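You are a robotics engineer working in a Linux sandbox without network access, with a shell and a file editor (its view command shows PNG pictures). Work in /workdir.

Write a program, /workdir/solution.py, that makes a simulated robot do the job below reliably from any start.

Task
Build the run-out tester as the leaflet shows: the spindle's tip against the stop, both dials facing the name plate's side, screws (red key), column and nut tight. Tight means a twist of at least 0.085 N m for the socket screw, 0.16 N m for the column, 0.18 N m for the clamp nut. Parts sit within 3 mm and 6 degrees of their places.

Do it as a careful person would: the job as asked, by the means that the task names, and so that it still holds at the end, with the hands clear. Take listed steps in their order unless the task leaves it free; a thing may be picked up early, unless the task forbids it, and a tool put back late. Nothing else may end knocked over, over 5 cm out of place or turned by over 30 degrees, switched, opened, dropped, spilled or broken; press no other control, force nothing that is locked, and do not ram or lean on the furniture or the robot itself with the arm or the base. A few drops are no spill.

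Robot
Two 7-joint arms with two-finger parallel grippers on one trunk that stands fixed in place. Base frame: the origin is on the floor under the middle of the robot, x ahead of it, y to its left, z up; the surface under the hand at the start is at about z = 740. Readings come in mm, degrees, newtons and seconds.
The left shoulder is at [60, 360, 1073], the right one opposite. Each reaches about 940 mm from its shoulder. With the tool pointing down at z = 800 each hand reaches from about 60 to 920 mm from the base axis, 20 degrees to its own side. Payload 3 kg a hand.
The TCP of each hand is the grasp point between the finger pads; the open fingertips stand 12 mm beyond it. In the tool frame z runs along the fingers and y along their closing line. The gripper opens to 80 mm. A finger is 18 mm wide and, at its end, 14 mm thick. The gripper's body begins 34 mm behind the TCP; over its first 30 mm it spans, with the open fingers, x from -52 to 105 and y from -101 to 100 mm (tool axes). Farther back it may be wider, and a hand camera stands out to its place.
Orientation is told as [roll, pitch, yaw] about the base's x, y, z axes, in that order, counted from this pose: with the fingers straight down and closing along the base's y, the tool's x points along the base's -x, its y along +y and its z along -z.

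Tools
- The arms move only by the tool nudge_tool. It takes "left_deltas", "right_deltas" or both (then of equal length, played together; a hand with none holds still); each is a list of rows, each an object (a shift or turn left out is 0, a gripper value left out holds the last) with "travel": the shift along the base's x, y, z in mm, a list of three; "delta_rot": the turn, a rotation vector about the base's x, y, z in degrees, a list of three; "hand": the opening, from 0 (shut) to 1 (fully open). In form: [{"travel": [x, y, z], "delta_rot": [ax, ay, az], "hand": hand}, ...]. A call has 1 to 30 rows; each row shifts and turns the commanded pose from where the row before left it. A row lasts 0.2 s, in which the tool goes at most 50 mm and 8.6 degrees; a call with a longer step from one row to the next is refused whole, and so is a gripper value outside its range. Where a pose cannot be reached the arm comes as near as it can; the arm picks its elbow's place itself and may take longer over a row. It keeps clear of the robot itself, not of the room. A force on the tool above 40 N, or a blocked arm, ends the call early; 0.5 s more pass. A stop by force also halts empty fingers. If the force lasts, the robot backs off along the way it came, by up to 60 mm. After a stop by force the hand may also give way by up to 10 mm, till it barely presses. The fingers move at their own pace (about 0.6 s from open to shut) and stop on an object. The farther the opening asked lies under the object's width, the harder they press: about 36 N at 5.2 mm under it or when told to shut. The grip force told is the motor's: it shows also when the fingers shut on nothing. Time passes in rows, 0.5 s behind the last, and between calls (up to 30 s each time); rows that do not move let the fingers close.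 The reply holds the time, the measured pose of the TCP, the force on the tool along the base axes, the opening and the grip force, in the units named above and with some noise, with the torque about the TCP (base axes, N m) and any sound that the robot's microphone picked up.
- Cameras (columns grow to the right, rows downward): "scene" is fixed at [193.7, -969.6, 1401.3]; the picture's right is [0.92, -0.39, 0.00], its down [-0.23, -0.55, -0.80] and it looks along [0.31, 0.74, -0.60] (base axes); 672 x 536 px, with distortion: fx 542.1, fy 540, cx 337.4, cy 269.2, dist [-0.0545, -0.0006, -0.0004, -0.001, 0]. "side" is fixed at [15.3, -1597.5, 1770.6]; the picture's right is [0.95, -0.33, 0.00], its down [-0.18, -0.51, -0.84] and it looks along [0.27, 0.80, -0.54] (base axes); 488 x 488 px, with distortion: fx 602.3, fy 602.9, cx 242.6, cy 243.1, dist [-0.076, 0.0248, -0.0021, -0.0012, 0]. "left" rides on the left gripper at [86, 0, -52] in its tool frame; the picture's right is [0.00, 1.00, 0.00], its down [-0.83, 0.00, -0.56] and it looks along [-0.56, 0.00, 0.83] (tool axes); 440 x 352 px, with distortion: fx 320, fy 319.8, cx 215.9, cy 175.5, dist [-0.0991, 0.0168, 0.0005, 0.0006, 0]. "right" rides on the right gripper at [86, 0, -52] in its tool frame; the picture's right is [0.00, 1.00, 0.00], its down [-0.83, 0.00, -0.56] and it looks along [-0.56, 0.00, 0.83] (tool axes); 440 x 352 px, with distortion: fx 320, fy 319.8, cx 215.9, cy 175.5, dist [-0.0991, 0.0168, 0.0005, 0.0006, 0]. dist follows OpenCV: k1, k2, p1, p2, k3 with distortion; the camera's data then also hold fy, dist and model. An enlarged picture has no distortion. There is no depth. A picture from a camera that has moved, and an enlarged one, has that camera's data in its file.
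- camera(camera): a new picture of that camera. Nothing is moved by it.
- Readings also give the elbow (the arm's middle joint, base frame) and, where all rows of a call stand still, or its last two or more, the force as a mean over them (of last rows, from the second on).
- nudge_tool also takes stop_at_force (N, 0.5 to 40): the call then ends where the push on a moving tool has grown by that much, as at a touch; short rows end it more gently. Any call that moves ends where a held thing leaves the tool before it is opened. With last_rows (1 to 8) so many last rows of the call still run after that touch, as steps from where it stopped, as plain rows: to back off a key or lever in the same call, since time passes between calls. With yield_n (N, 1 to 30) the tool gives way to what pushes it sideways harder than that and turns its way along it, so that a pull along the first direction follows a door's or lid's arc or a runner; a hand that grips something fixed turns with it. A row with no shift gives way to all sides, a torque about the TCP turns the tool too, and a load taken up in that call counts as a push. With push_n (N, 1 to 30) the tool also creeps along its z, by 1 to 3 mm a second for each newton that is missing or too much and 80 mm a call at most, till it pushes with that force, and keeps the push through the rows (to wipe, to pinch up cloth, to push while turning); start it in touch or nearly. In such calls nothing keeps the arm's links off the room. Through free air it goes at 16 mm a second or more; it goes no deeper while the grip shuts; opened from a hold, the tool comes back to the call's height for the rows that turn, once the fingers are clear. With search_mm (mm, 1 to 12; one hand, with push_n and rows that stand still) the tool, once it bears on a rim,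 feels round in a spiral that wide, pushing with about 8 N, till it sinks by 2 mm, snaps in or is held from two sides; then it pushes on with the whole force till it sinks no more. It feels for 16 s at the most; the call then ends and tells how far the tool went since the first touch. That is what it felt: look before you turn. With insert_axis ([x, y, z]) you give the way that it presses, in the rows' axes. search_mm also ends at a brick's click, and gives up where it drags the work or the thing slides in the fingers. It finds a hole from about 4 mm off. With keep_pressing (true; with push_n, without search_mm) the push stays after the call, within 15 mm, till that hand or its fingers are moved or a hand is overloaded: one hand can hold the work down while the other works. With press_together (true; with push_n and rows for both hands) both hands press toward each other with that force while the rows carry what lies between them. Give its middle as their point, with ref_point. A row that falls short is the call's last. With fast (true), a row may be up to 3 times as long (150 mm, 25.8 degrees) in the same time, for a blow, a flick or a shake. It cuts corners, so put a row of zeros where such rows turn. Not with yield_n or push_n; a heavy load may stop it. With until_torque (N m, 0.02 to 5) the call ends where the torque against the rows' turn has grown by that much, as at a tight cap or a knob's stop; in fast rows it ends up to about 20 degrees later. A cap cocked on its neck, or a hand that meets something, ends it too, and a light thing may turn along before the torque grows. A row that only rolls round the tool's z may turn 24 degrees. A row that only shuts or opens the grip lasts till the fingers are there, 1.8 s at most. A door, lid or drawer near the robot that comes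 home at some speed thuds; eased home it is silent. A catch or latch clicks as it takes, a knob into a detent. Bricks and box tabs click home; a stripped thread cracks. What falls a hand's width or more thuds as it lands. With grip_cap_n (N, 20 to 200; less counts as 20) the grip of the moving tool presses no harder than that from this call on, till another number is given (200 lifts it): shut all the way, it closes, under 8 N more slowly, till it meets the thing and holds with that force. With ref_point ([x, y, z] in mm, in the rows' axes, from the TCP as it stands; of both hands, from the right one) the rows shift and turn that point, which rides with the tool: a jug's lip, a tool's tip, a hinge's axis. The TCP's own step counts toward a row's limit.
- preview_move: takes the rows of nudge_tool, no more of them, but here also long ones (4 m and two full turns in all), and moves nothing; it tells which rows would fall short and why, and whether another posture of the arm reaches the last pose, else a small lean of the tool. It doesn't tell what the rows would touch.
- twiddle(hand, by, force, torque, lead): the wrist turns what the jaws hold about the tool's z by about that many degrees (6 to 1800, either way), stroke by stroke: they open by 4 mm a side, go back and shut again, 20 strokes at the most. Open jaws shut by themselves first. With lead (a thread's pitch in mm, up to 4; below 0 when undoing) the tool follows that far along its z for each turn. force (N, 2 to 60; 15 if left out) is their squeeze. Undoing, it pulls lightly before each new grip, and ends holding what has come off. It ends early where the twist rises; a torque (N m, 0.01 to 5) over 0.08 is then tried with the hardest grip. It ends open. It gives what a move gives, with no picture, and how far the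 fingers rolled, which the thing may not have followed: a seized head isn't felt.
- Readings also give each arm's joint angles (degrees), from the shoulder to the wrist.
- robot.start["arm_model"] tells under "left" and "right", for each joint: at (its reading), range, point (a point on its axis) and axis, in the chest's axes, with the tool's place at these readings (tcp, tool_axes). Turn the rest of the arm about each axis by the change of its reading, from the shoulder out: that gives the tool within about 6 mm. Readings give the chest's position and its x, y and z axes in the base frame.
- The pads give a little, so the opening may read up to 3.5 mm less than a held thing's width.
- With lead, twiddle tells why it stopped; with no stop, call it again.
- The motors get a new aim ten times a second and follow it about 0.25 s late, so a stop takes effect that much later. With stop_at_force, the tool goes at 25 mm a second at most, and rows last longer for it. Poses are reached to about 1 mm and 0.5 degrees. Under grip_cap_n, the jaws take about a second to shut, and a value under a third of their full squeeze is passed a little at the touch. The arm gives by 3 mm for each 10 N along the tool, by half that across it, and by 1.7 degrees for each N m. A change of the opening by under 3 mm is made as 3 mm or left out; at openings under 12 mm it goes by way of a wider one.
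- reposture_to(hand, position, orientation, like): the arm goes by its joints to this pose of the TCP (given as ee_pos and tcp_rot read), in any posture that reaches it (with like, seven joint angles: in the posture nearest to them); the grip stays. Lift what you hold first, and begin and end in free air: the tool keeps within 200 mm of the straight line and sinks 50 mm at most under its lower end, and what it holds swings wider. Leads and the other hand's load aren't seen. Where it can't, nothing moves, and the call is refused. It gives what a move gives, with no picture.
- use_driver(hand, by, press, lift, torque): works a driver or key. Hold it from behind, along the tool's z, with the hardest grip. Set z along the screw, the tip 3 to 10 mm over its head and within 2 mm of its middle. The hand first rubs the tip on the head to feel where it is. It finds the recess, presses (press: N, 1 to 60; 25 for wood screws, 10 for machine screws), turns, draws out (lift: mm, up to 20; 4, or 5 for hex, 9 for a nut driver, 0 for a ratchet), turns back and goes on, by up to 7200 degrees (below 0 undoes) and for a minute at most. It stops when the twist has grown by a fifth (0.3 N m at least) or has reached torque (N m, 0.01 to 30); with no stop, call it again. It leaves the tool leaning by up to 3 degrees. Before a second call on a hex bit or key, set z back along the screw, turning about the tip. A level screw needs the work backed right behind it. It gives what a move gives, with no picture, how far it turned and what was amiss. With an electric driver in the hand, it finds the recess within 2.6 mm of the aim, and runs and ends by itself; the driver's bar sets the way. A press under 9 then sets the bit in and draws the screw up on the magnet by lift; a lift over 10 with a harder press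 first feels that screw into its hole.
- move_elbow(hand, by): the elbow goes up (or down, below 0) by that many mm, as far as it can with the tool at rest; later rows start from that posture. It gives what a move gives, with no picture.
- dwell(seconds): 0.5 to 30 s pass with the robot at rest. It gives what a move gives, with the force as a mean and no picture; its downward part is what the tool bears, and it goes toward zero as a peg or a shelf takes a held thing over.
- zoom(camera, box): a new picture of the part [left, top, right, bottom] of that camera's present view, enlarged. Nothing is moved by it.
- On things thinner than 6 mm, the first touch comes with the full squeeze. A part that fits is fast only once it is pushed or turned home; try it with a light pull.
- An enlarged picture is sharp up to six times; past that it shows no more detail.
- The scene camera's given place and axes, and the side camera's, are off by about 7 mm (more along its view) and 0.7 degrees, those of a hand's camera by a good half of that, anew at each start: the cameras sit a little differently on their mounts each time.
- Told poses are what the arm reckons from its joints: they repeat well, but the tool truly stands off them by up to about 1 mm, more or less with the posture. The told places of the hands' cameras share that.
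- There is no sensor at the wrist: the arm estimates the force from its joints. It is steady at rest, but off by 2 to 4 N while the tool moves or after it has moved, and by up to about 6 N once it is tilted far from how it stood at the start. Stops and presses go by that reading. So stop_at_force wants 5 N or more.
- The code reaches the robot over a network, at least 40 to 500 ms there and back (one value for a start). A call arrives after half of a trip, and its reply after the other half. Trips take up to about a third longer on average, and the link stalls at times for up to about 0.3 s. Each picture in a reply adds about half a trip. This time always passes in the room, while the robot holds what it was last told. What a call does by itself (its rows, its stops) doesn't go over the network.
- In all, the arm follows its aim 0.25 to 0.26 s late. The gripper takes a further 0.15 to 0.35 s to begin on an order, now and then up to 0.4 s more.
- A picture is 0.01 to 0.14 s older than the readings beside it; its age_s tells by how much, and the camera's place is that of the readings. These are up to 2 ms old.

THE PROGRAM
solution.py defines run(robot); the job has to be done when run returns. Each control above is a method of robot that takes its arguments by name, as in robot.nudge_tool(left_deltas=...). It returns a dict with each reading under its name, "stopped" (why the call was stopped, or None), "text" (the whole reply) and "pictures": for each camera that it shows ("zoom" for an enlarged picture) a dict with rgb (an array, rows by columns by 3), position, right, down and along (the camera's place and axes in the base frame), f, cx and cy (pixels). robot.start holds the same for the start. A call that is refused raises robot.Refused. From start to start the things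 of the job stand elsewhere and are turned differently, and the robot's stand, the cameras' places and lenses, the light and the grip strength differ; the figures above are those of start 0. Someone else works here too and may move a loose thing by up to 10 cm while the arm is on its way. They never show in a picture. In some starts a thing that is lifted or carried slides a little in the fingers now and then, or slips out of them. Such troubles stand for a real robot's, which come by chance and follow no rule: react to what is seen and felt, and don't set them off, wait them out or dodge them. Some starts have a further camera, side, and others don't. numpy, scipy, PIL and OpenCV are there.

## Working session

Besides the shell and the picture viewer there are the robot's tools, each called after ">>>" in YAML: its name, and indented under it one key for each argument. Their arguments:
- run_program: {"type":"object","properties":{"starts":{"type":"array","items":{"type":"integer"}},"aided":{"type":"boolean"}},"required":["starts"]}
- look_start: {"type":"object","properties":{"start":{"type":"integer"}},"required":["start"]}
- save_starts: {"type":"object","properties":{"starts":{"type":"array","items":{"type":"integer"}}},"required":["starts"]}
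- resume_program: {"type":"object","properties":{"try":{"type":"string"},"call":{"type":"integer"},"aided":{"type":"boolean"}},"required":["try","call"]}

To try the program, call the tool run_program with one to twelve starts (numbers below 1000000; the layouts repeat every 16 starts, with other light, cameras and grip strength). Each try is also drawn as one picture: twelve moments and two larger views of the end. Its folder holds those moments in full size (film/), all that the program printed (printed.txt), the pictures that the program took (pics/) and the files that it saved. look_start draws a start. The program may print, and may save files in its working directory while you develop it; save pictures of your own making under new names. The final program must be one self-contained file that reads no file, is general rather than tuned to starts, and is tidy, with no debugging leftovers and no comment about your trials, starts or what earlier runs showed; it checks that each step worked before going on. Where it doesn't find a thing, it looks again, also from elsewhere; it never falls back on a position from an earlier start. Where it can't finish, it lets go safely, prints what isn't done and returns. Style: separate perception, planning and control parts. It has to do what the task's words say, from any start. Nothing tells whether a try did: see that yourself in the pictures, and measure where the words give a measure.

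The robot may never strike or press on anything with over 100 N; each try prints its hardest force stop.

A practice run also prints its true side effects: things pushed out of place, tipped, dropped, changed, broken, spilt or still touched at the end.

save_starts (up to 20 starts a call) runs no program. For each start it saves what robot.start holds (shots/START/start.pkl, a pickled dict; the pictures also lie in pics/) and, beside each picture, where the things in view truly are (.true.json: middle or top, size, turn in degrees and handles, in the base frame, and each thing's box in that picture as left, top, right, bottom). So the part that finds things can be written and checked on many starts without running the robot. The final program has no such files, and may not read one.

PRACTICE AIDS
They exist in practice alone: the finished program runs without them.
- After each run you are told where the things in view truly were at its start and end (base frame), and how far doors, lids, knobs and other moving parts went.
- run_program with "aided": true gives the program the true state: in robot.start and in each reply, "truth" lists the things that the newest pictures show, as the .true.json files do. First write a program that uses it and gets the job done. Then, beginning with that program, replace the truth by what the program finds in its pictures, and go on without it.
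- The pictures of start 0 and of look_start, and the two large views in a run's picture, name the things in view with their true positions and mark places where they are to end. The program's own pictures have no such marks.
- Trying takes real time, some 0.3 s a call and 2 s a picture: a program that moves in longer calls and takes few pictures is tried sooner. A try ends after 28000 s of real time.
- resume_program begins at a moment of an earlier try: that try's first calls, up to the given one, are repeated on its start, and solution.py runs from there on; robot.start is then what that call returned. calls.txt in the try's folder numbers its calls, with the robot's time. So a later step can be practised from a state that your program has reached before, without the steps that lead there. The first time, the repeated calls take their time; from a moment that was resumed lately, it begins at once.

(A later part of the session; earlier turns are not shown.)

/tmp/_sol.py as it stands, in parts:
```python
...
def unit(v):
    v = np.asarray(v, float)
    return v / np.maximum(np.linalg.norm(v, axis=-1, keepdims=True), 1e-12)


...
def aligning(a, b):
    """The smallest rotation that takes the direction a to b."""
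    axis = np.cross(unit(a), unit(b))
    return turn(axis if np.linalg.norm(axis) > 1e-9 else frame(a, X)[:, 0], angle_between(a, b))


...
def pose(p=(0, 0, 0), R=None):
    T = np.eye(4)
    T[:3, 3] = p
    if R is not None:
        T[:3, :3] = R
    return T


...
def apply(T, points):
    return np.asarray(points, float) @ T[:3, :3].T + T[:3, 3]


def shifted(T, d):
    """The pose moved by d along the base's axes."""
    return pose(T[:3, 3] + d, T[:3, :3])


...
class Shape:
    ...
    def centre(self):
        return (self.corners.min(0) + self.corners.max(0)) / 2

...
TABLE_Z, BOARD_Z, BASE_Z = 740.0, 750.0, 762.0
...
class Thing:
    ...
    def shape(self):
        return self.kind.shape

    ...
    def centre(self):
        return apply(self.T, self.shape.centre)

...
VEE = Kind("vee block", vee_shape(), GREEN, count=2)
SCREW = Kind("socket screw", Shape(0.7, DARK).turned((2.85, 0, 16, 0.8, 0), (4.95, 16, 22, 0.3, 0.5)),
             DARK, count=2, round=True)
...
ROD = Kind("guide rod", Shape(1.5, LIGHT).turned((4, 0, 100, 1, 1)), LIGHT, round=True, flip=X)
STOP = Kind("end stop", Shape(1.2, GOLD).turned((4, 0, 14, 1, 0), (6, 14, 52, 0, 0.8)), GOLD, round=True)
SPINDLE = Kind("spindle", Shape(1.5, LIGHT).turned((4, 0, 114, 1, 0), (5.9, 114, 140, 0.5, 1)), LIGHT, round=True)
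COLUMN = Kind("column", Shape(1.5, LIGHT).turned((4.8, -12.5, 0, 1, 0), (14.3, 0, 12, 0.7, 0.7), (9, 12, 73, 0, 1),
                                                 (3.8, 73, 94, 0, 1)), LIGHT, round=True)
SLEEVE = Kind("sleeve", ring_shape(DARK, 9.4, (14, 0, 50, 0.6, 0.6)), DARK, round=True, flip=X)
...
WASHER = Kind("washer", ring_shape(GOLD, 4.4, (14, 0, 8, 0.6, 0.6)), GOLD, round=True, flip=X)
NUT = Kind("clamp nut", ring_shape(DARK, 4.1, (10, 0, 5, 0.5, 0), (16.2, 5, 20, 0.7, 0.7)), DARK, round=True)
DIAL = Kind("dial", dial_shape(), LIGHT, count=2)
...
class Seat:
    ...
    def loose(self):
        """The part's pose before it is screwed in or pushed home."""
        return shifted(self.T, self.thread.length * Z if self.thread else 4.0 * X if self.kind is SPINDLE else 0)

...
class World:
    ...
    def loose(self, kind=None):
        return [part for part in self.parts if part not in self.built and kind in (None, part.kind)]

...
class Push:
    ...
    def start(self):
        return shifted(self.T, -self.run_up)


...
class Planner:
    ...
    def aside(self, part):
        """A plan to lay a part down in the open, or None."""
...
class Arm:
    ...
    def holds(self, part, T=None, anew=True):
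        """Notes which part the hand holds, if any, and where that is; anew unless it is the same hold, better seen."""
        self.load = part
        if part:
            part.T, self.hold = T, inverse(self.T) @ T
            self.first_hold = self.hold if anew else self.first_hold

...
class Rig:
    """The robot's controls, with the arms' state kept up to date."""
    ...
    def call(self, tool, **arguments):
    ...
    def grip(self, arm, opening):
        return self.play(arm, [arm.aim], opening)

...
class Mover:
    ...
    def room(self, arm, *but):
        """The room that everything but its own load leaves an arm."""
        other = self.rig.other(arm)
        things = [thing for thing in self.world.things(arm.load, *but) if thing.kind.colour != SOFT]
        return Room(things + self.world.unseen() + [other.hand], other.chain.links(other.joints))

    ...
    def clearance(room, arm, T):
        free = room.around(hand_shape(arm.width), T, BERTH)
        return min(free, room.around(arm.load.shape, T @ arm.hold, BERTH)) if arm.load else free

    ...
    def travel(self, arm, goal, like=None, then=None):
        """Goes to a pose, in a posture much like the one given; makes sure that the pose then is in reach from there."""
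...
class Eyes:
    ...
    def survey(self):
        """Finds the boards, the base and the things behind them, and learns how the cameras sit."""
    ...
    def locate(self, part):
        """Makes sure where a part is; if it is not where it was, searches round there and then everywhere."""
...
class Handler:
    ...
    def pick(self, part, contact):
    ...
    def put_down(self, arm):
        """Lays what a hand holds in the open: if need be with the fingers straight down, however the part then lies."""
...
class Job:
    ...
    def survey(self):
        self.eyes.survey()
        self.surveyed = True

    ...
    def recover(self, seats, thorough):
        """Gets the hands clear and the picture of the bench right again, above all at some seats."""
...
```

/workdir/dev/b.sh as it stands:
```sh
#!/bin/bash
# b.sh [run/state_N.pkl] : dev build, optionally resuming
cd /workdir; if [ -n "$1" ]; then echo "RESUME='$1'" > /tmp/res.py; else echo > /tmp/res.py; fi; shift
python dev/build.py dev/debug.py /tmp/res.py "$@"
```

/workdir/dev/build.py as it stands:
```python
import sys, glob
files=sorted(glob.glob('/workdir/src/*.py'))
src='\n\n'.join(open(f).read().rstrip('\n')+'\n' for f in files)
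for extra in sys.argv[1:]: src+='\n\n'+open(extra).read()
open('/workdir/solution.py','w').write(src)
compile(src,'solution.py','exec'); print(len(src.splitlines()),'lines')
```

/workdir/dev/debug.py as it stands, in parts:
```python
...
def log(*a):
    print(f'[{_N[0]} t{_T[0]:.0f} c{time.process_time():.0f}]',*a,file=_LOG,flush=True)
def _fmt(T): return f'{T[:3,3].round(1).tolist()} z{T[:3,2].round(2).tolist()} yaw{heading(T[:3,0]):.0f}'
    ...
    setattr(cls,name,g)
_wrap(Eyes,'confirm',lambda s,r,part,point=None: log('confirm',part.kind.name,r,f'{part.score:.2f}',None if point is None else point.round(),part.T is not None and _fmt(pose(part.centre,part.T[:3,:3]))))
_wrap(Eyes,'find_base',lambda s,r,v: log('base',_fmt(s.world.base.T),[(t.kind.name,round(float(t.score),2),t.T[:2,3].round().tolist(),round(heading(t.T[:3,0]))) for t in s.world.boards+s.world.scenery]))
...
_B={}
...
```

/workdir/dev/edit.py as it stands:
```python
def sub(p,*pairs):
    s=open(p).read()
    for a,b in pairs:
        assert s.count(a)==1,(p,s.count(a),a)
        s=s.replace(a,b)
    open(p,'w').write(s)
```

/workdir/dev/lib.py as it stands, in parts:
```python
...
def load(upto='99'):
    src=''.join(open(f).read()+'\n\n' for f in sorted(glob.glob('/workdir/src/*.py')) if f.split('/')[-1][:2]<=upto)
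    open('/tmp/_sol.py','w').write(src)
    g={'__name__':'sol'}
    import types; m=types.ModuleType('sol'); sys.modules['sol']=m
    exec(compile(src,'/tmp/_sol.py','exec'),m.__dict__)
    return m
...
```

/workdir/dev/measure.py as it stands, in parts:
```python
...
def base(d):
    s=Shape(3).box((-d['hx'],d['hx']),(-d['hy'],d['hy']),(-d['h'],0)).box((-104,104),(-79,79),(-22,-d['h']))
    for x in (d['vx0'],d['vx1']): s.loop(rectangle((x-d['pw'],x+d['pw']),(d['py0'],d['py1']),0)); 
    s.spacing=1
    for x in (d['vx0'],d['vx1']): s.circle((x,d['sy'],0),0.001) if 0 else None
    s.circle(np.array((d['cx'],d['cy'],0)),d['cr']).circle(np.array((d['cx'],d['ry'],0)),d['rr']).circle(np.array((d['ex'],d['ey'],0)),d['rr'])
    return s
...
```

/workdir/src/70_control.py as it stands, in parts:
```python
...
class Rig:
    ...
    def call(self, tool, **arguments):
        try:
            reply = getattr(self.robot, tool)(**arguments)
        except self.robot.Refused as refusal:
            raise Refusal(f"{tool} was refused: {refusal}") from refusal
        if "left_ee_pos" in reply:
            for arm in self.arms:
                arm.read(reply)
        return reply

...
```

```bash
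cd /workdir && cat src/55_world.py src/75_motion.py
```

```text
# ======================================================================================
# Planning: what is on the bench, and the room that it leaves
# ======================================================================================

class Setback(Exception):
    """A step has to be begun again."""


class Slip(Setback):
    """A hand has lost its part."""


class Failure(Setback):
    """Something did not work; there may be another way."""


class Refusal(Failure):
    """The robot would not make a move."""


def over(fixture, points):
    """Which points lie over the base or a board."""
    half = (98, 73) if fixture.kind is BASE else (133, 153)
    return (np.abs(apply(inverse(fixture.T), points)[..., :2]) < half).all(axis=-1)


class World:
    """The things on the bench, as far as they are known."""

    def __init__(self):
        self.base = Thing(BASE)
        self.boards, self.scenery = [], []
        self.parts = [Thing(kind) for kind in PARTS for _ in range(kind.count)]
        self.built = []

    @property
    def fixtures(self):
        return [self.base] + self.boards + self.scenery

    def known(self, *but):
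        return [part for part in self.parts if part.T is not None and part not in but]

    def things(self, *but):
        return [thing for thing in self.fixtures + self.parts if thing.T is not None and thing not in but]

    def loose(self, kind=None):
        return [part for part in self.parts if part not in self.built and kind in (None, part.kind)]

    def holders(self, kind):
        return [board.T @ T for board in self.boards for holder, T in HOLDERS.get(kind, ()) if board.kind is holder]

    def in_holder(self, part):
        return any((np.array(unlike(part.kind, part.T, T)) < (4.5, 4)).all() for T in self.holders(part.kind))

    def unseen(self):
        """Stand-ins, in their holders, for the parts whose place is not known."""
        return [Thing(part.kind, T) for part in self.parts if part.T is None for T in self.holders(part.kind)]

    def move(self, fixture, T):
        """Gives a fixture a new pose; what is built on the base, or lies on a board, goes with it."""
        riders = self.built if fixture is self.base else \
            [part for part in self.known(*self.built) if over(fixture, part.centre) and part.centre[2] < BOARD_Z + 58]
        for part in riders:
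            part.T = T @ inverse(fixture.T) @ part.T
        fixture.T = T

    @property
    def front(self):
        """The x at which the boards begin, a little way in from the bench's edge."""
        return min(apply(board.T, board.shape.corners)[:, 0].min() for board in self.boards)

    def near_edge(self, point):
        return point[0] < self.front + 70

    def on_bench(self, points):
        """Which points lie near the boards or the base, and not before the bench's edge."""
        near = [thing.shape.distance(apply(inverse(thing.T), points)) < 170 for thing in self.boards + [self.base]]
        return np.any(near, axis=0) & (points[:, 0] > self.front - 60)

    def in_reach(self, points):
        """Which points lie where a part may have rolled to, and a hand can get."""
        return (points[:, 0] > self.front - 60) & (np.hypot(points[:, 0] - 60, np.abs(points[:, 1]) - 360) < 820)

    def set_down(self, part):
        """Corrects the lean and the height of a part that all but rests on a board or the bench."""
        level = pose(part.centre, at_rest(part.kind, part.T[:3, :3])) @ pose(-part.shape.centre)
        if gap(level, part.T)[1] < max(3.5, 120 / part.shape.radius):
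            part.T = level
        corners = apply(part.T, part.shape.corners)
        height = (corners[:, 2] - self.floor(corners)).min()
        if -3 < height < 1.2:
            part.T = shifted(part.T, -height * Z)

    def floor(self, points):
        """The height of the bench, the board or the base under each point."""
        return np.select([over(fixture, points) for fixture in [self.base] + self.boards], [BASE_Z, BOARD_Z, BOARD_Z], TABLE_Z)


class Room:
    """The free room among some things, and beside the links of an arm."""

    def __init__(self, things, links=np.zeros((0, 3))):
        self.links = links
        self.items = [(thing.shape, inverse(thing.T), apply(thing.T, thing.shape.skin)) for thing in things]
        self.lows = np.array([skin.min(0) for *_, skin in self.items]).reshape(-1, 3)
        self.highs = np.array([skin.max(0) for *_, skin in self.items]).reshape(-1, 3)

    def near(self, low, high):
        return [self.items[i] for i in np.flatnonzero(((self.lows < high) & (self.highs > low)).all(axis=1))]

    def around(self, shape, T, most=15.0):
        """How far a shape at a pose is from everything, up to most; below 0 it collides."""
        corners, back = apply(T, shape.corners), inverse(T)
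        low, high = corners.min(0) - most, corners.max(0) + most
        least = min(most, corners[:, 2].min() - TABLE_Z)
        if len(self.links):
            least = min(least, shape.distance(apply(back, self.links)).min() - LINK_RADIUS)
        for other, other_back, skin in self.near(low, high):
            if least < -1:
                break
            skin = skin[((skin > low) & (skin < high)).all(axis=1)]
            least = min(least, other.distance(apply(other_back, corners)).min(),
                        shape.distance(apply(back, skin)).min() if len(skin) else most)
        return least

    def around_links(self, links, most=15.0):
        """The same for the links of an arm, which also have to keep off the trunk."""
        reach = LINK_RADIUS + most
        gaps = [reach, links[:, 2].min() - TABLE_Z, np.hypot(*links.T[:2]).min() - TRUNK_RADIUS]
        for other, back, skin in self.near(links.min(0) - reach, links.max(0) + reach):
            close = links[other.distance(apply(back, links)) < reach]
            if len(close):
                gaps.append(np.linalg.norm(skin[::4, None] - close, axis=2).min() if other.radius < 200 else
                            other.distance(apply(back, close)).min())
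        if len(self.links):
            gaps.append(np.linalg.norm(links[:, None] - self.links, axis=2).min() - LINK_RADIUS)
        return min(gaps) - LINK_RADIUS

    def hides(self, point, eye):
        low, high = np.minimum(point, eye), np.maximum(point, eye)
        return any(shape.hides(apply(back, [point]), apply(back, eye), 1.0)[0] for shape, back, _ in self.near(low, high))

    def posture(self, chain, T):
        """The easiest posture that reaches a pose with its links clear, or None."""
        return next((q for q in chain.postures(T) if self.around_links(chain.links(q)) > 12), None)


def lying_on(part, others):
    """Those of the others that lifting the part would lift or tip."""
    def hit(other):
        room = Room([other])
        now = room.around(part.shape, shifted(part.T, 3 * Z))
        return min(room.around(part.shape, shifted(part.T, rise * Z)) for rise in (7, 12, 20, 35)) < min(now, -1.0) \
            or now < -2.5

    return [other for other in others if other.centre[2] > part.centre[2] - 8 and hit(other)]


def at_rest(kind, R):
    """The rotation nearest to R in which a part can lie."""
    down, bottoms = -R[2], kind.shape.bottoms
    if kind.round:
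        bottoms = np.column_stack([np.outer(np.hypot(*bottoms.T[:2]), unit(down[:2] + 1e-9)), bottoms[:, 2]])
    return aligning(R @ bottoms[np.argmax(bottoms @ down)], -Z) @ R


def resting_places(world, part, level, lift, count=20):
    """Poses of a part, turned as level, so far over spots on a board or between the two that have free room round them."""
    body = (part.shape.skin - part.shape.centre) @ level.T
    plan_view = thinned(body * (1, 1, 0), 5)
    things = world.things(part) + world.unseen()
    skins = np.vstack([apply(thing.T, thing.shape.skin) for thing in things])
    right, left = sorted(board.centre[1] for board in world.boards)
    on_boards = [apply(board.T, (x, y, 0)) for board in world.boards for x in range(-105, 106, 15) for y in range(-120, 121, 15)]
    between = [(x, y, TABLE_Z) for x in range(400, 680, 15) for y in np.arange(right, left, 15)]
    rated = []
    for spots in (np.array(on_boards), np.array(between)):
        empty = [thing.shape.distance(apply(inverse(thing.T), spots + 5 * Z)) > 3 for thing in things]
        spots = spots[np.all(empty, axis=0) & (spots[:, 0] > max(400, world.front + 70))]
        if len(spots):
            clutter = cKDTree(skins[skins[:, 2] > spots[0, 2] - 3, :2])
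            away = np.linalg.norm(spots - part.centre, axis=1)
            for yaw in (0, 45, -45, 90, -90):
                outline = plan_view @ turn(Z, yaw).T
                free = clutter.query((spots[:, None] + outline)[..., :2], distance_upper_bound=45)[0].min(axis=1).clip(0, 45)
                rated += [(away[i] / 25 - free[i], spots[i], yaw) for i in np.flatnonzero((free > 8) & (away > 40))]
    chosen = []
    for _, spot, yaw in sorted(rated, key=lambda entry: entry[0]):
        if len(chosen) < count and all(np.linalg.norm(spot - other) > 40 or yaw != turned for other, turned in chosen):
            chosen.append((spot, yaw))
    return [pose(spot + (lift - body[:, 2].min()) * Z, turn(Z, yaw) @ level) @ pose(-part.shape.centre) for spot, yaw in chosen]
# ======================================================================================
# Control: moves through the room
# ======================================================================================

BERTH = 14.0        # the room that a travelling hand keeps round itself
CRUISE_Z = 812.0    # it stays above this height, and so above any lying part that has not been seen
LEVELS = (0, 830, 865, 900, 935, 970, 1020, 1070)      # the heights at which it may swing across


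def swing_stops(poses):
    """The numbers of the poses that a swing is sent to: the robot takes it in one go only if it is fairly straight."""
    points = np.array(poses)[:, :3, 3]
    stray = np.linalg.norm(points - np.linspace(points[0], points[-1], len(points)), axis=1).max()
    sink = points[[0, -1], 2].min() - points[:, 2].min()
    return [len(poses) - 1] if stray < 170 and sink < 35 else [len(poses) // 2, len(poses) - 1]


class Mover:
    """Takes the hands from pose to pose without touching anything."""

    def __init__(self, rig, world):
        self.rig, self.world = rig, world

    def room(self, arm, *but):
        """The room that everything but its own load leaves an arm."""
        other = self.rig.other(arm)
        things = [thing for thing in self.world.things(arm.load, *but) if thing.kind.colour != SOFT]
        return Room(things + self.world.unseen() + [other.hand], other.chain.links(other.joints))

    @staticmethod
    def clearance(room, arm, T):
        free = room.around(hand_shape(arm.width), T, BERTH)
        return min(free, room.around(arm.load.shape, T @ arm.hold, BERTH)) if arm.load else free

    def outsets(self, arm, room):
        """Poses and postures to set out from: the arm's own, and then those a clear step to the side."""
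        yield arm.aim, arm.joints
        free = min(self.clearance(room, arm, arm.aim) - 1, 3.0)
        for length, yaw in itertools.product((45, 90), range(0, 360, 45)):
            path = glide(arm.aim, shifted(arm.aim, length * (turn(Z, yaw) @ X + 0.3 * Z)), 8)
            q = arm.chain.trace(arm.joints, path[::-3][::-1])
            if q is not None and all(self.clearance(room, arm, T) >= free for T in path):
                yield path[-1], q

    def routes(self, arm, room, outset, joints, goal, like):
        """Clear routes, the lowest first: the poses that lead up, and the postures and poses of the swing from there."""
        chain = arm.chain
        link_room = min(room.around_links(chain.links(joints)) - 1, 0)
        ends = [(T, min(self.clearance(room, arm, T) - 1, 3.0)) for T in (outset, goal)]
        corners = np.vstack([hand_shape(arm.width).corners] + ([apply(arm.hold, arm.load.shape.corners)] if arm.load else []))

        def clear(T):
            away = [np.linalg.norm(T[:2, 3] - end[:2, 3]) + gap(T, end)[1] for end, _ in ends]
            needed = min([BERTH] + [free + 0.25 * distance for distance, (_, free) in zip(away, ends)])
            return (min(away) < 40 or apply(T, corners)[:, 2].min() > CRUISE_Z) and self.clearance(room, arm, T) >= needed

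        def way_up(T, q, free, level):
            """The pose and the posture at a level over an end. A load is lifted away from the bench's edge."""
            ways = [Z + 0.7 * X] if arm.load and T is outset and self.world.near_edge(T[:3, 3]) else []
            outward = unit((T[:3, 3] - chain.shoulder) * (1, 1, 0))
            for way in ways + [Z, Z + 0.6 * outward] + [Z - 1.5 * T[:3, 2]] * int(T[2, 2] < 0.2):
                path = glide(T, shifted(T, way * max(level - T[2, 3], 0) / way[2]), 16)
                top = chain.trace(q, [T] + path[::-3][::-1])
                if top is not None and all(self.clearance(room, arm, P) >= free for P in path):
                    return path[-1], top
            return None

        for level in LEVELS:
            if level and level < min(outset[2, 3], goal[2, 3]) + 10:
                continue
            tops = [way_up(T, q, free, level) for (T, free), q in zip(ends, (joints, like))]
            if all(tops):
                (start, first), (end, last) = tops
                postures = np.linspace(first, last, 2 + int(np.max(np.abs(last - first) / (1.5, 1.5, 2, 2, 5, 5, 7))))
                poses = chain.forward(postures)[0]
                if all(map(clear, poses)) and all(room.around_links(chain.links(q)) > link_room for q in postures[::-4]):
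                    yield (outset, start), postures, [*poses[:-1], end]

    def travel(self, arm, goal, like=None, then=None):
        """Goes to a pose, in a posture much like the one given; makes sure that the pose then is in reach from there."""
        room = self.room(arm)
        if room.around_links(arm.chain.links(arm.joints)) < 0:
            self.straighten(arm)
        like = room.posture(arm.chain, goal) if like is None else like
        if like is None:
            raise Failure("a pose is out of reach")
        outsets = itertools.islice(self.outsets(arm, room), 9)
        route = next((route for outset in outsets for route in self.routes(arm, room, *outset, goal, like)), None)
        if route is None:
            raise Failure("no clear way was found")
        way_up, postures, poses = route
        for T in way_up:
            self.go_straight(arm, T)
        for first, stop in itertools.pairwise([0] + swing_stops(poses)):
            try:
                self.rig.swing(arm, poses[stop], postures[stop])
            except Refusal:
                self.follow(arm, poses[first + 1:stop + 1])
        self.go_straight(arm, goal)
        if then is not None and not self.rig.allows(arm, glide(arm.aim, then)):
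            raise Failure("the last stretch is out of reach")

    def follow(self, arm, poses):
        """Goes through some poses in straight stretches."""
        path = [T for A, B in itertools.pairwise([arm.aim, *poses]) for T in glide(A, B, 40.0)]
        if self.rig.play(arm, path)["stopped"] or gap(arm.T, poses[-1])[0] > 6:
            raise Failure(f"the {arm.side} arm did not arrive")

    def go_straight(self, arm, goal):
        if max(gap(arm.aim, goal)) > 0.5:
            self.follow(arm, [goal])

    def slide(self, arm, goal, step=15.0, force=None):
        """Goes straight to a pose, step mm a row, or till it meets that force; tells whether it got there."""
        options = {"stop_at_force": force} if force else {}
        return not self.rig.play(arm, glide(arm.aim, goal, step=step), **options)["stopped"]

    def settle(self, arm, goal):
        """Comes down to a pose, and on the way makes up for what the arm stands off its aim."""
        for rise in (3, 0):
            lag = arm.aim @ inverse(arm.T)
            self.slide(arm, shifted(lag @ goal, rise * Z), 6.0)

    def straighten(self, arm):
        """Brings an elbow back up that has drifted to the side, as it does in long turns of the tool."""
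        if abs(arm.joints[2]) > 30:
            self.rig.work("move_elbow", arm, by=150)

    def rise(self, arm):
        """Lifts the hand straight up till it and its load are clear of everything."""
        room = self.room(arm)
        heights = [z for z in range(20, 160, 10) if self.clearance(room, arm, shifted(arm.aim, z * Z)) > 10]
        return self.slide(arm, shifted(arm.aim, (heights[0] if heights else 60) * Z), 12.0)

    def get_clear(self, arm):
        """Lifts a hand out from among the things, if it is there."""
        if self.clearance(self.room(arm), arm, arm.T) < 4:
            arm.aim = arm.T
            self.rise(arm)

    def park(self, arm):
        """Takes an arm up and out of the other's way; where the other hems it in, that goes first."""
        try:
            self.retire(arm)
        except Failure:
            self.retire(self.rig.other(arm))
            self.retire(arm)

    def retire(self, arm):
        posture = np.array([-20, -45, 0, 130, 0, 95, np.clip(arm.joints[6], -135, 45)])
        if np.abs(arm.joints - posture)[:6].max() > 15:
            self.travel(arm, arm.chain.forward(posture[None])[0][0], posture)
```

```bash
cd /workdir && grep -n "Kind(" src/20_models.py | cut -c1-170; cat src/25_leaflet.py; grep -n "    def \|^def \|^class " src/60_grasps.py
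```

```text
123:BASE = Kind("base", base_shape(), GREY)
124:VEE_BOARD = Kind("vee board", vee_board_shape(), WOOD)
125:GAUGE_BOARD = Kind("gauge board", gauge_board_shape(), WOOD)
126:LEAFLET = Kind("leaflet", leaflet_shape(), GREY)
127:VEE = Kind("vee block", vee_shape(), GREEN, count=2)
128:SCREW = Kind("socket screw", Shape(0.7, DARK).turned((2.85, 0, 16, 0.8, 0), (4.95, 16, 22, 0.3, 0.5)),
130:KEY = Kind("key", key_shape(), RED)
131:ROD = Kind("guide rod", Shape(1.5, LIGHT).turned((4, 0, 100, 1, 1)), LIGHT, round=True, flip=X)
132:STOP = Kind("end stop", Shape(1.2, GOLD).turned((4, 0, 14, 1, 0), (6, 14, 52, 0, 0.8)), GOLD, round=True)
133:SPINDLE = Kind("spindle", Shape(1.5, LIGHT).turned((4, 0, 114, 1, 0), (5.9, 114, 140, 0.5, 1)), LIGHT, round=True)
134:COLUMN = Kind("column", Shape(1.5, LIGHT).turned((4.8, -12.5, 0, 1, 0), (14.3, 0, 12, 0.7, 0.7), (9, 12, 73, 0, 1),
136:SLEEVE = Kind("sleeve", ring_shape(DARK, 9.4, (14, 0, 50, 0.6, 0.6)), DARK, round=True, flip=X)
137:ARM = Kind("gauge arm", arm_shape(), BLUE, flip=Y)
138:WASHER = Kind("washer", ring_shape(GOLD, 4.4, (14, 0, 8, 0.6, 0.6)), GOLD, round=True, flip=X)
139:NUT = Kind("clamp nut", ring_shape(DARK, 4.1, (10, 0, 5, 0.5, 0), (16.2, 5, 20, 0.7, 0.7)), DARK, round=True)
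140:DIAL = Kind("dial", dial_shape(), LIGHT, count=2)
187:    return Kind("hand", shape, DARK)
# ======================================================================================
# Models: what the leaflet shows
# ======================================================================================

@dataclass
class Thread:
    """A part's thread: how far it is screwed in, its pitch, and the twist (N m) at which it is tight.

    One that is turned by hand is gripped at grip_height, where it is width across, and tightened at pace degrees a row."""
    length: float
    pitch: float
    twist: float
    grip_height: float = None
    width: float = None
    pace: float = None

    @property
    def opening(self):
        return self.width + 8


@dataclass(eq=False)
class Seat:
    """Where a part goes, in the base's frame.

    entry: how far it is let down after it could first touch; mates: the kinds of parts that guide it;
    sag: how it leans under the gauge arm's weight till the nut is tight;
    finished: whether it has been tightened, or pushed home, where it needs that."""
    kind: Kind
    T: np.ndarray
    entry: float
    mates: tuple = ()
    thread: Thread = None
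    sag: np.ndarray = None
    part: Thing = None
    finished: bool = False

    @property
    def by_hand(self):
        return bool(self.thread and self.thread.width)

    @property
    def loose(self):
        """The part's pose before it is screwed in or pushed home."""
        return shifted(self.T, self.thread.length * Z if self.thread else 4.0 * X if self.kind is SPINDLE else 0)

    def poses(self):
        """The poses in which the part may be put in. The column's leave room for a first stroke beside the rod."""
        if self.kind is COLUMN:
            return [self.loose @ spin(Z, yaw) for yaw in (105, 120, 135, 285, 300, 315)]
        return same_poses(self.kind, self.loose)

    def rests(self, T):
        """The poses in which the part may stand once it has been let go of at T."""
        if self.thread:
            return [T] + [shifted(self.T, height * Z) for height in np.linspace(self.thread.length, 0, 4)]
        return [T] if self.sag is None else [self.T @ self.sag, self.T]


# The kind of part that shuts another in.
CAPTOR = {VEE: SCREW, ROD: ARM, SPINDLE: DIAL, COLUMN: SLEEVE, SLEEVE: ARM, ARM: WASHER, WASHER: NUT}


def leaflet_steps():
    """The seats of each of the leaflet's steps, in its order."""
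    on_column = lambda z: pose((*COLUMN_XY, z))
    return [
        [Seat(VEE, pose((x, VEE_Y, -POCKET_DEPTH)), POCKET_DEPTH) for x in POCKET_XS],
        [Seat(SCREW, pose((x, SCREW_Y, -11.6)), 9.4, (), Thread(6.0, 1.0, 0.085)) for x in POCKET_XS],
        [Seat(ROD, pose((*ROD_XY, -14)), 14), Seat(STOP, pose((*STOP_XY, -14)), 14)],
        [Seat(SPINDLE, pose((STOP_XY[0] + 6, VEE_Y, 27.66), frame(X, Z)), 6)],
        [Seat(COLUMN, on_column(0), 6.2, (), Thread(6.3, 1.5, 0.16, 67.5, 18, 20))],
        [Seat(SLEEVE, on_column(12), 82, (COLUMN,))],
        [Seat(ARM, on_column(62), 32, (COLUMN, ROD), sag=pose(1.75 * Z, turn(X, 7.2)))],
        [Seat(WASHER, on_column(74), 20, (COLUMN,), sag=pose((0, 0.8, 3.1), turn(X, 5.2)))],
        [Seat(NUT, on_column(82), 4.7, (COLUMN,), Thread(7.3, 1.25, 0.18, 18, 32.4, 4))],
        [Seat(DIAL, pose((x, VEE_Y, 100)), 42, (ARM,)) for x in (-29, 17)],
    ]
14:def along_axis(width, *stations):
41:class Grasp:
53:    def coaxial(self):
58:def grasps(kind):
71:def rough_grasps(part, square, heights):
95:def way_is_free(kind, grasp, finger_gap):
102:def same_poses(kind, T, step=15):
111:class Contact:
121:    def T(self):
126:class Plan:
136:class Push:
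145:    def start(self):
149:def touching(point, way, R):
157:class Strokes:
167:def shunning(shunned, arm, T):
172:class Site:
177:    def __init__(self, kind, ways, poses, things, entry=None, shunned=()):
196:    def fit(self, grasp, p):
215:    def best(self, grasp, arm):
231:class Planner:
234:    def __init__(self, world, arms):
238:    def plan(self, part, goals, entry, coaxial=False):
248:    def pass_on(self, arm, goals, entry, coaxial):
253:    def puts(self, part, goals, entry, coaxial):
257:    def aside(self, part):
272:    def put(self, arm, goals, entry=None):
277:    def strokes(self, part, thread, helper=None):
300:    def steadied_strokes(self, nut, thread, gauge_seat):
310:    def spindle_push(self, seat):
317:    def pushes(self, room, touches, way, run_up, cost):
330:    def overreach(self, contact):
334:    def direct(self, takes, puts, limit=np.inf):
350:    def contacts(self, site, weight, limit):
363:    def handed(self, takes, site, limit):
389:    def meeting(self, site, take, put, P, opening):
396:        def contacts(point, R):
423:def tips_apart(giver, tools, widths):
434:def hands_apart(giver, taker, likeness):
453:def hand_room(opening):
```

```bash
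cd /workdir && cat > dev/x_drop.py <<'EOF'
LIMIT=1000
class TooLong(BaseException): pass
_DL=[1e9]
_call2=Rig.call
def _limited(self,tool,**k):
    if _T[0]>_DL[0] and tool in('camera','zoom'):
        _DL[0]=1e9; raise TooLong
    r=_call2(self,tool,**k)
    if r.get('truth'): _B['last']={**_B.get('last',{}),**{t['name']:t for t in r['truth']}}
    return r
Rig.call=_limited
def main(job):
    job.survey(); w=job.world; rig=job.rig
    rng=np.random.default_rng(int(abs(rig.robot.start['left_ee_pos'][0]*10+rig.robot.start['right_ee_pos'][1]*70)))
    steel=[[SPINDLE,ROD,COLUMN,DIAL,SPINDLE][i] for i in rng.permutation(5)]
    rest=[[WASHER,STOP,NUT,SCREW,SCREW,VEE,SLEEVE][i] for i in rng.permutation(7)]
    for kind in [k for pair in zip(steel,rest) for k in pair]:
        part=w.loose(kind)[0]
        for where in ('base','far'):
            if _T[0]>800: return
            try:
                log('=== cycle',kind.name,where)
                if where=='base': job.eyes.locate(part)
                plan=job.handler.planner.aside(part)
                if plan is None: break
                job.handler.pick(part,plan.take); arm=plan.take.arm
                s=arm.sign
                for _ in range(8):
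                    if where=='base': tgt=apply(w.base.T,(rng.uniform(-50,50),rng.uniform(-40,40),0)); h=rng.uniform(30,70)
                    else: tgt=np.array([(rng.uniform(700,830),s*rng.uniform(100,450),TABLE_Z),(rng.uniform(450,700),s*rng.uniform(520,660),TABLE_Z)][rng.integers(2)]); h=45
                    T=pose(arm.T[:3,3],aligning(arm.T[:3,2],-Z)@arm.T[:3,:3]) if _%2 else arm.T
                    P=T@arm.hold; low=min(apply(P,part.shape.corners)[:,2].min(),T[2,3]-12)
                    T=shifted(T,(tgt-apply(P,part.shape.centre))*(1,1,0)+(tgt[2]+h-low)*Z)
                    if job.mover.clearance(job.mover.room(arm),arm,T)<10: continue
                    try: job.mover.travel(arm,T); break
                    except Failure: pass
                else:
                    job.handler.put_down(arm); break
                arm.holds(None); rig.grip(arm,min(80,arm.width+20)); rig.call('dwell',seconds=2.0)
                log('DROPPED',kind.name,part.centre.round())
                part.T=shifted(part.T,(BOARD_Z+8-part.centre[2])*Z)
                if where=='far': part.T=shifted(part.T,260*unit((w.base.centre-part.centre)*(1,1,0)))
                t0=_T[0]; _DL[0]=t0+170
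                try:
                    job.recover((),False); job.eyes.locate(part)
                finally:
                    _DL[0]=1e9
                    log('RESULT',kind.name,where,f'{_T[0]-t0:.0f}s',part.T is not None and (f'{part.score:.2f}',_fmt(pose(part.centre,part.T[:3,:3]))),
                        [(n,t['centre'],t.get('tilt')) for n,t in _B.get('last',{}).items() if kind.name.split()[-1] in n and np.abs(t['centre'][1])<1200])
            except TooLong:
                log('TOO LONG'); part.T=None; break
            except Setback as e:
                log('SETBACK',e); job.recover((),True); break
EOF
dev/b.sh "" dev/x_drop.py; python - <<'EOF'
import json,glob
f=sorted(glob.glob('/workdir/shots/0/*.true.json')+glob.glob('/workdir/shots/0/pics/*.true.json'))
print(f[:2]); d=json.load(open(f[-1])); d=d if isinstance(d,list) else d.get('things',d)
print([t['name'] for t in d])
EOF
```

```text
3692 lines
['/workdir/shots/0/pics/000_left.true.json', '/workdir/shots/0/pics/000_right.true.json']
['tester base', 'vee block', 'vee block', 'end stop', 'guide rod', 'test spindle', 'height sleeve', 'gauge arm', 'thrust washer', 'dial indicator', 'dial indicator', 'socket screw', 'socket screw', 'column', 'clamp nut', 'run-out tester leaflet']
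```

```bash
cd /workdir && python - <<'EOF'
import sys; sys.path.insert(0,'dev')
from edit import sub
sub('dev/x_drop.py',("_B['last']={**_B.get('last',{}),**{t['name']:t for t in r['truth']}}","_B['last']={**_B.get('last',{}),**{t['name']:[u for u in r['truth'] if u['name']==t['name']] for t in r['truth']}}"),
("[(n,t['centre'],t.get('tilt')) for n,t in _B.get('last',{}).items() if kind.name.split()[-1] in n and np.abs(t['centre'][1])<1200]","[(t.get('centre'),t.get('tilt')) for n,ts in _B.get('last',{}).items() for t in ts if kind.name.split()[-1] in n and 'rack' not in n]"))
EOF
dev/b.sh "" dev/x_drop.py
```

```text
3692 lines
```

>>> run_program:
  starts: [16,17,18,19,20,21,23]
  aided: true

```text
start 16: the program ran to its end; ended at 929 s after 521 calls; force stops 0; side effects: none; picture: runs/039_start16/film.png
truly, at the start (base frame, mm): tester base middle [395.0, -119.0, 751.0], turned 90.0 degrees; vee block middle [475.0, 267.0, 767.0], turned -101.0 degrees; vee block middle [272.0, 173.0, 767.0], turned 28.0 degrees; end stop middle [441.0, 128.0, 782.0], turned -95.0 degrees; guide rod middle [436.0, 68.0, 800.0], turned -95.0 degrees; test spindle middle [528.0, 146.0, 770.0], turned 172.0 degrees; height sleeve middle [442.0, -300.0, 775.0], turned 127.0 degrees; gauge arm middle [325.0, -364.0, 766.0], turned -179.0 degrees; thrust washer middle [258.0, -363.0, 752.0], turned 160.0 degrees; dial indicator middle [480.0, -353.0, 759.0], turned 11.0 degrees; dial indicator middle [413.0, -548.0, 759.0], turned -137.0 degrees; socket screw middle [375.0, 236.0, 754.0], turned 131.0 degrees; socket screw middle [382.0, 200.0, 754.0], turned 50.0 degrees; column middle [363.0, -467.0, 762.0], turned 143.0 degrees; clamp nut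 middle [296.0, -497.0, 760.0], turned 92.0 degrees; gauge board middle [418.0, -417.0, 768.0], turned -89.0 degrees
truly, at the end (base frame, mm): tester base middle [395.0, -119.0, 751.0], turned 90.0 degrees; vee block middle [475.0, 267.0, 767.0], turned -101.0 degrees; vee block middle [272.0, 173.0, 767.0], turned 28.0 degrees; end stop middle [635.0, -610.0, 766.0], turned -95.0 degrees; guide rod middle [436.0, 68.0, 800.0], turned -95.0 degrees; test spindle middle [545.0, -653.0, 745.0], turned -179.0 degrees; height sleeve middle [442.0, -300.0, 775.0], turned 127.0 degrees; gauge arm middle [325.0, -364.0, 766.0], turned -179.0 degrees; thrust washer middle [258.0, -362.0, 752.0], turned 161.0 degrees; dial indicator middle [464.0, -591.0, 749.0], turned 11.0 degrees; dial indicator middle [412.0, -549.0, 759.0], turned -145.0 degrees; socket screw middle [375.0, 236.0, 754.0], turned 131.0 degrees; socket screw middle [677.0, -570.0, 744.0], turned 163.0 degrees; column middle [651.0, 148.0, 751.0], turned 55.0 degrees; clamp nut middle [460.0, -563.0, 771.0], turned 91.0 degrees; gauge board middle [418.0, -417.0, 768.0], turned -89.0 degrees

start 17: the program ran to its end; ended at 994 s after 606 calls; force stops 0; side effects: work shirt was pushed out of place; picture: runs/039_start17/film.png
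truly, at the start (base frame, mm): tester base middle [414.0, 79.0, 751.0], turned -13.0 degrees; vee block middle [263.0, 369.0, 767.0], turned -160.0 degrees; vee block middle [249.0, 464.0, 767.0], turned 17.0 degrees; end stop middle [443.0, 352.0, 782.0], turned -83.0 degrees; guide rod middle [450.0, 293.0, 800.0], turned -83.0 degrees; test spindle middle [524.0, 388.0, 770.0], turned 53.0 degrees; height sleeve middle [457.0, -179.0, 775.0], turned -130.0 degrees; gauge arm middle [330.0, -166.0, 766.0], turned 172.0 degrees; thrust washer middle [370.0, -162.0, 754.0], turned 21.0 degrees; dial indicator middle [558.0, -311.0, 759.0], turned 19.0 degrees; dial indicator middle [382.0, -360.0, 759.0], turned 75.0 degrees; socket screw middle [331.0, 425.0, 754.0], turned -159.0 degrees; socket screw middle [384.0, 391.0, 754.0], turned 97.0 degrees; column middle [457.0, -291.0, 761.0], turned 16.0 degrees; clamp nut middle [301.0, -278.0, 760.0], turned 13.0 degrees; red tee key middle [336.0, 278.0, 806.0], turned -83.0 degrees
truly, at the end (base frame, mm): tester base middle [414.0, 79.0, 751.0], turned -13.0 degrees; vee block middle [820.0, 282.0, 757.0], turned -113.0 degrees; vee block middle [252.0, 465.0, 767.0], turned 17.0 degrees; end stop middle [446.0, 353.0, 782.0], turned -82.0 degrees; guide rod middle [412.0, 140.0, 766.0], turned -16.0 degrees; test spindle middle [668.0, 367.0, 745.0], turned -41.0 degrees; height sleeve middle [457.0, -179.0, 775.0], turned -130.0 degrees; gauge arm middle [330.0, -166.0, 766.0], turned 172.0 degrees; thrust washer middle [370.0, -162.0, 754.0], turned 21.0 degrees; dial indicator middle [738.0, 167.0, 799.0], turned 38.0 degrees; dial indicator middle [382.0, -360.0, 759.0], turned 75.0 degrees; socket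 screw middle [388.0, 392.0, 754.0], turned 97.0 degrees; column middle [470.0, 534.0, 756.0], turned -118.0 degrees; clamp nut middle [805.0, 420.0, 750.0], turned 13.0 degrees; gauge board middle [413.0, -233.0, 768.0], turned -98.0 degrees; guard nut middle [430.0, -810.0, 758.0], turned -90.0 degrees

start 18: the program ran to its end; ended at 859 s after 491 calls; force stops 0; side effects: vee screw on the floor; tester column on the floor; clamp knob on the floor; work shirt was pushed out of place; picture: runs/039_start18/film.png
truly, at the start (base frame, mm): tester base middle [450.0, 22.0, 751.0], turned 127.0 degrees; vee block middle [593.0, 346.0, 747.0], turned 23.0 degrees; vee block middle [380.0, 380.0, 767.0], turned -25.0 degrees; end stop middle [430.0, 291.0, 782.0], turned -91.0 degrees; guide rod middle [429.0, 231.0, 800.0], turned -91.0 degrees; test spindle middle [515.0, 315.0, 770.0], turned 38.0 degrees; height sleeve middle [566.0, -176.0, 775.0], turned -130.0 degrees; gauge arm middle [322.0, -213.0, 766.0], turned 180.0 degrees; thrust washer middle [257.0, -133.0, 751.0], turned 114.0 degrees; dial indicator middle [595.0, -347.0, 758.0], turned 178.0 degrees; dial indicator middle [436.0, -400.0, 761.0], turned 46.0 degrees; socket screw middle [443.0, 431.0, 754.0], turned 105.0 degrees; socket screw middle [474.0, 384.0, 754.0], turned 72.0 degrees; column middle [487.0, -414.0, 756.0], turned -145.0 degrees; clamp nut middle [289.0, -316.0, 760.0], turned -51.0 degrees; gauge board middle [414.0, -267.0, 768.0], turned -90.0 degrees
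truly, at the end (base frame, mm): tester base middle [450.0, 22.0, 751.0], turned 127.0 degrees; vee block middle [593.0, 346.0, 747.0], turned 23.0 degrees; vee block middle [380.0, 380.0, 767.0], turned -25.0 degrees; end stop middle [429.0, 291.0, 782.0], turned -91.0 degrees; guide rod middle [428.0, 231.0, 800.0], turned -91.0 degrees; test spindle middle [657.0, 287.0, 745.0], turned 140.0 degrees; height sleeve middle [566.0, -176.0, 775.0], turned -130.0 degrees; gauge arm middle [322.0, -213.0, 766.0], turned 180.0 degrees; thrust washer middle [257.0, -133.0, 751.0], turned 114.0 degrees; dial indicator middle [595.0, -347.0, 758.0], turned 178.0 degrees; dial indicator middle [725.0, 266.0, 762.0], turned 60.0 degrees; socket screw middle [443.0, 431.0, 754.0], turned 105.0 degrees; column middle [588.0, 1363.0, 12.0], turned 167.0 degrees; clamp nut middle [836.0, 2079.0, 16.0], turned -75.0 degrees; gauge board middle [414.0, -267.0, 768.0], turned -90.0 degrees; run-out tester leaflet middle [796.0, -282.0, 873.0], turned -90.0 degrees

start 19: the program ran to its end; ended at 830 s after 502 calls; force stops 0; side effects: none; picture: runs/039_start19/film.png
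truly, at the start (base frame, mm): tester base middle [383.0, -37.0, 751.0], turned 88.0 degrees; vee block middle [468.0, 422.0, 763.0], turned -154.0 degrees; vee block middle [285.0, 228.0, 767.0], turned -16.0 degrees; end stop middle [442.0, 242.0, 782.0], turned -93.0 degrees; guide rod middle [439.0, 182.0, 800.0], turned -93.0 degrees; test spindle middle [528.0, 263.0, 770.0], turned 40.0 degrees; height sleeve middle [530.0, -156.0, 754.0], turned -176.0 degrees; gauge arm middle [343.0, -288.0, 766.0], turned -175.0 degrees; thrust washer middle [388.0, -371.0, 754.0], turned -95.0 degrees; dial indicator middle [495.0, -267.0, 759.0], turned 51.0 degrees; dial indicator middle [544.0, -444.0, 759.0], turned 41.0 degrees; socket screw middle [421.0, 352.0, 754.0], turned 169.0 degrees; socket screw middle [489.0, 291.0, 754.0], turned 3.0 degrees; column middle [401.0, -426.0, 761.0], turned -12.0 degrees; clamp nut middle [329.0, -468.0, 760.0], turned 158.0 degrees; run-out tester leaflet middle [731.0, -370.0, 873.0], turned -88.0 degrees
truly, at the end (base frame, mm): tester base middle [385.0, -38.0, 751.0], turned 88.0 degrees; vee block middle [480.0, 564.0, 747.0], turned -5.0 degrees; vee block middle [286.0, 228.0, 767.0], turned -16.0 degrees; end stop middle [442.0, 242.0, 782.0], turned -93.0 degrees; guide rod middle [145.0, 52.0, 50.0], turned -154.0 degrees; test spindle middle [655.0, 236.0, 745.0], turned -53.0 degrees; height sleeve middle [722.0, -670.0, 754.0], turned 163.0 degrees; gauge arm middle [343.0, -288.0, 766.0], turned -175.0 degrees; thrust washer middle [380.0, -85.0, 766.0], turned -95.0 degrees; dial indicator middle [503.0, -520.0, 749.0], turned 51.0 degrees; dial indicator middle [544.0, -444.0, 759.0], turned 41.0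 degrees; socket screw middle [421.0, 352.0, 754.0], turned 169.0 degrees; socket screw middle [626.0, 267.0, 744.0], turned 2.0 degrees; column middle [466.0, -287.0, 762.0], turned 78.0 degrees; clamp nut middle [450.0, -613.0, 750.0], turned 155.0 degrees; red tee key middle [325.0, 187.0, 806.0], turned -93.0 degrees

start 20: the program did not end by itself; ended at 14 s after 12 calls; force stops 0; side effects: none; picture: runs/039_start20/film.png
truly, at the start (base frame, mm): tester base middle [451.0, 73.0, 751.0], turned 9.0 degrees; vee block middle [308.0, 297.0, 757.0], turned 4.0 degrees; vee block middle [359.0, 392.0, 767.0], turned 3.0 degrees; end stop middle [505.0, 336.0, 782.0], turned -87.0 degrees; guide rod middle [509.0, 277.0, 800.0], turned -87.0 degrees; test spindle middle [589.0, 367.0, 770.0], turned 49.0 degrees; height sleeve middle [528.0, -274.0, 775.0], turned -147.0 degrees; gauge arm middle [399.0, -188.0, 766.0], turned 177.0 degrees; thrust washer middle [494.0, -82.0, 744.0], turned -156.0 degrees; dial indicator middle [285.0, -132.0, 749.0], turned 144.0 degrees; dial indicator middle [667.0, -95.0, 749.0], turned 46.0 degrees; socket screw middle [431.0, 450.0, 754.0], turned 108.0 degrees; socket screw middle [481.0, 410.0, 754.0], turned -137.0 degrees; column middle [407.0, -390.0, 756.0], turned -66.0 degrees; clamp nut middle [341.0, -365.0, 760.0], turned 141.0 degrees; red tee key middle [394.0, 270.0, 806.0], turned -87.0 degrees
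truly, at the end (base frame, mm): tester base middle [451.0, 73.0, 751.0], turned 9.0 degrees; vee block middle [308.0, 297.0, 757.0], turned 4.0 degrees; vee block middle [359.0, 392.0, 767.0], turned 3.0 degrees; end stop middle [505.0, 336.0, 782.0], turned -87.0 degrees; guide rod middle [509.0, 277.0, 800.0], turned -87.0 degrees; test spindle middle [589.0, 367.0, 770.0], turned 49.0 degrees; height sleeve middle [528.0, -274.0, 775.0], turned -147.0 degrees; gauge arm middle [399.0, -188.0, 766.0], turned 177.0 degrees; thrust washer middle [494.0, -82.0, 744.0], turned -156.0 degrees; dial indicator middle [285.0, -132.0, 749.0], turned 144.0 degrees; dial indicator middle [667.0, -95.0, 749.0], turned 46.0 degrees; socket screw middle [431.0, 450.0, 754.0], turned 108.0 degrees; socket screw middle [481.0, 410.0, 754.0], turned -137.0 degrees; column middle [407.0, -390.0, 756.0], turned -66.0 degrees; clamp nut middle [341.0, -365.0, 760.0], turned 141.0 degrees; red tee key middle [394.0, 270.0, 806.0], turned -87.0 degrees

start 21: the program ran to its end; ended at 858 s after 425 calls; force stops 1, the hardest at 40 N; side effects: none; picture: runs/039_start21/film.png
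truly, at the start (base frame, mm): tester base middle [425.0, 64.0, 751.0], turned -59.0 degrees; vee block middle [339.0, 422.0, 767.0], turned 3.0 degrees; vee block middle [356.0, 503.0, 767.0], turned -55.0 degrees; end stop middle [471.0, 347.0, 782.0], turned -93.0 degrees; guide rod middle [468.0, 287.0, 800.0], turned -93.0 degrees; test spindle middle [557.0, 367.0, 770.0], turned 39.0 degrees; height sleeve middle [436.0, -410.0, 754.0], turned 4.0 degrees; gauge arm middle [366.0, -178.0, 766.0], turned -180.0 degrees; thrust washer middle [490.0, -106.0, 754.0], turned -95.0 degrees; dial indicator middle [427.0, -274.0, 759.0], turned -21.0 degrees; dial indicator middle [538.0, -350.0, 759.0], turned -155.0 degrees; socket screw middle [524.0, 462.0, 754.0], turned 86.0 degrees; socket screw middle [525.0, 430.0, 754.0], turned 1.0 degrees; column middle [478.0, -311.0, 807.0], turned -90.0 degrees; clamp nut middle [305.0, -379.0, 754.0], turned 123.0 degrees; red tee key middle [353.0, 292.0, 806.0], turned -93.0 degrees
truly, at the end (base frame, mm): tester base middle [425.0, 64.0, 751.0], turned -59.0 degrees; vee block middle [339.0, 422.0, 767.0], turned 3.0 degrees; vee block middle [356.0, 503.0, 767.0], turned -55.0 degrees; end stop middle [471.0, 347.0, 782.0], turned -93.0 degrees; guide rod middle [354.0, -92.0, 744.0], turned -91.0 degrees; test spindle middle [655.0, 368.0, 745.0], turned -8.0 degrees; height sleeve middle [461.0, 644.0, 754.0], turned 1.0 degrees; gauge arm middle [366.0, -178.0, 766.0], turned -180.0 degrees; thrust washer middle [490.0, -106.0, 754.0], turned -95.0 degrees; dial indicator middle [428.0, -274.0, 759.0], turned -21.0 degrees; dial indicator middle [780.0, 392.0, 749.0], turned -151.0 degrees; socket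 screw middle [524.0, 462.0, 754.0], turned 86.0 degrees; socket screw middle [752.0, 214.0, 797.0], turned 101.0 degrees; column middle [479.0, -311.0, 807.0], turned -90.0 degrees; clamp nut middle [305.0, -379.0, 754.0], turned 123.0 degrees; navy work t-shirt middle [761.0, 174.0, 774.0], its own corners (two of the hem, then the upper outer ends) [[647.0, 150.0, 742.0], [755.0, 175.0, 742.0], [675.0, 22.0, 752.0], [675.0, 217.0, 741.0]], the middle of its top edge [856.0, 121.0, 743.0], 15% lying open

start 23: the program ran to its end; ended at 826 s after 488 calls; force stops 1, the hardest at 40 N; side effects: none; picture: runs/039_start23/film.png
truly, at the start (base frame, mm): tester base middle [579.0, 47.0, 751.0], turned -95.0 degrees; vee block middle [465.0, 305.0, 767.0], turned 2.0 degrees; vee block middle [530.0, 408.0, 767.0], turned -58.0 degrees; end stop middle [639.0, 333.0, 782.0], turned -93.0 degrees; guide rod middle [636.0, 273.0, 800.0], turned -93.0 degrees; test spindle middle [725.0, 354.0, 770.0], turned 43.0 degrees; height sleeve middle [456.0, -370.0, 775.0], turned -82.0 degrees; gauge arm middle [524.0, -193.0, 766.0], turned 178.0 degrees; thrust washer middle [657.0, -258.0, 754.0], turned 22.0 degrees; dial indicator middle [500.0, -321.0, 759.0], turned 31.0 degrees; dial indicator middle [532.0, -370.0, 759.0], turned -39.0 degrees; socket screw middle [653.0, 485.0, 754.0], turned 127.0 degrees; socket screw middle [588.0, 428.0, 754.0], turned -165.0 degrees; column middle [688.0, -348.0, 761.0], turned 155.0 degrees; clamp nut middle [591.0, -334.0, 760.0], turned 111.0 degrees; red tee key middle [521.0, 279.0, 806.0], turned -93.0 degrees
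truly, at the end (base frame, mm): tester base middle [579.0, 47.0, 751.0], turned -95.0 degrees; vee block middle [465.0, 305.0, 767.0], turned 2.0 degrees; vee block middle [530.0, 408.0, 767.0], turned -58.0 degrees; end stop middle [639.0, 333.0, 782.0], turned -93.0 degrees; guide rod middle [636.0, 273.0, 800.0], turned -105.0 degrees; test spindle middle [553.0, -95.0, 745.0], turned -99.0 degrees; height sleeve middle [605.0, 49.0, 776.0], turned -5.0 degrees; gauge arm middle [524.0, -193.0, 766.0], turned 178.0 degrees; thrust washer middle [505.0, 660.0, 744.0], turned 21.0 degrees; dial indicator middle [806.0, 90.0, 756.0], turned -57.0 degrees; dial indicator middle [532.0, -370.0, 759.0], turned -39.0 degrees; socket screw middle [653.0, 485.0, 754.0], turned 127.0 degrees; socket screw middle [488.0, 617.0, 744.0], turned 137.0 degrees; column middle [538.0, -280.0, 762.0], turned -115.0 degrees; clamp nut middle [591.0, -334.0, 760.0], turned 111.0 degrees; gauge board middle [614.0, -251.0, 768.0], turned -92.0 degrees
```

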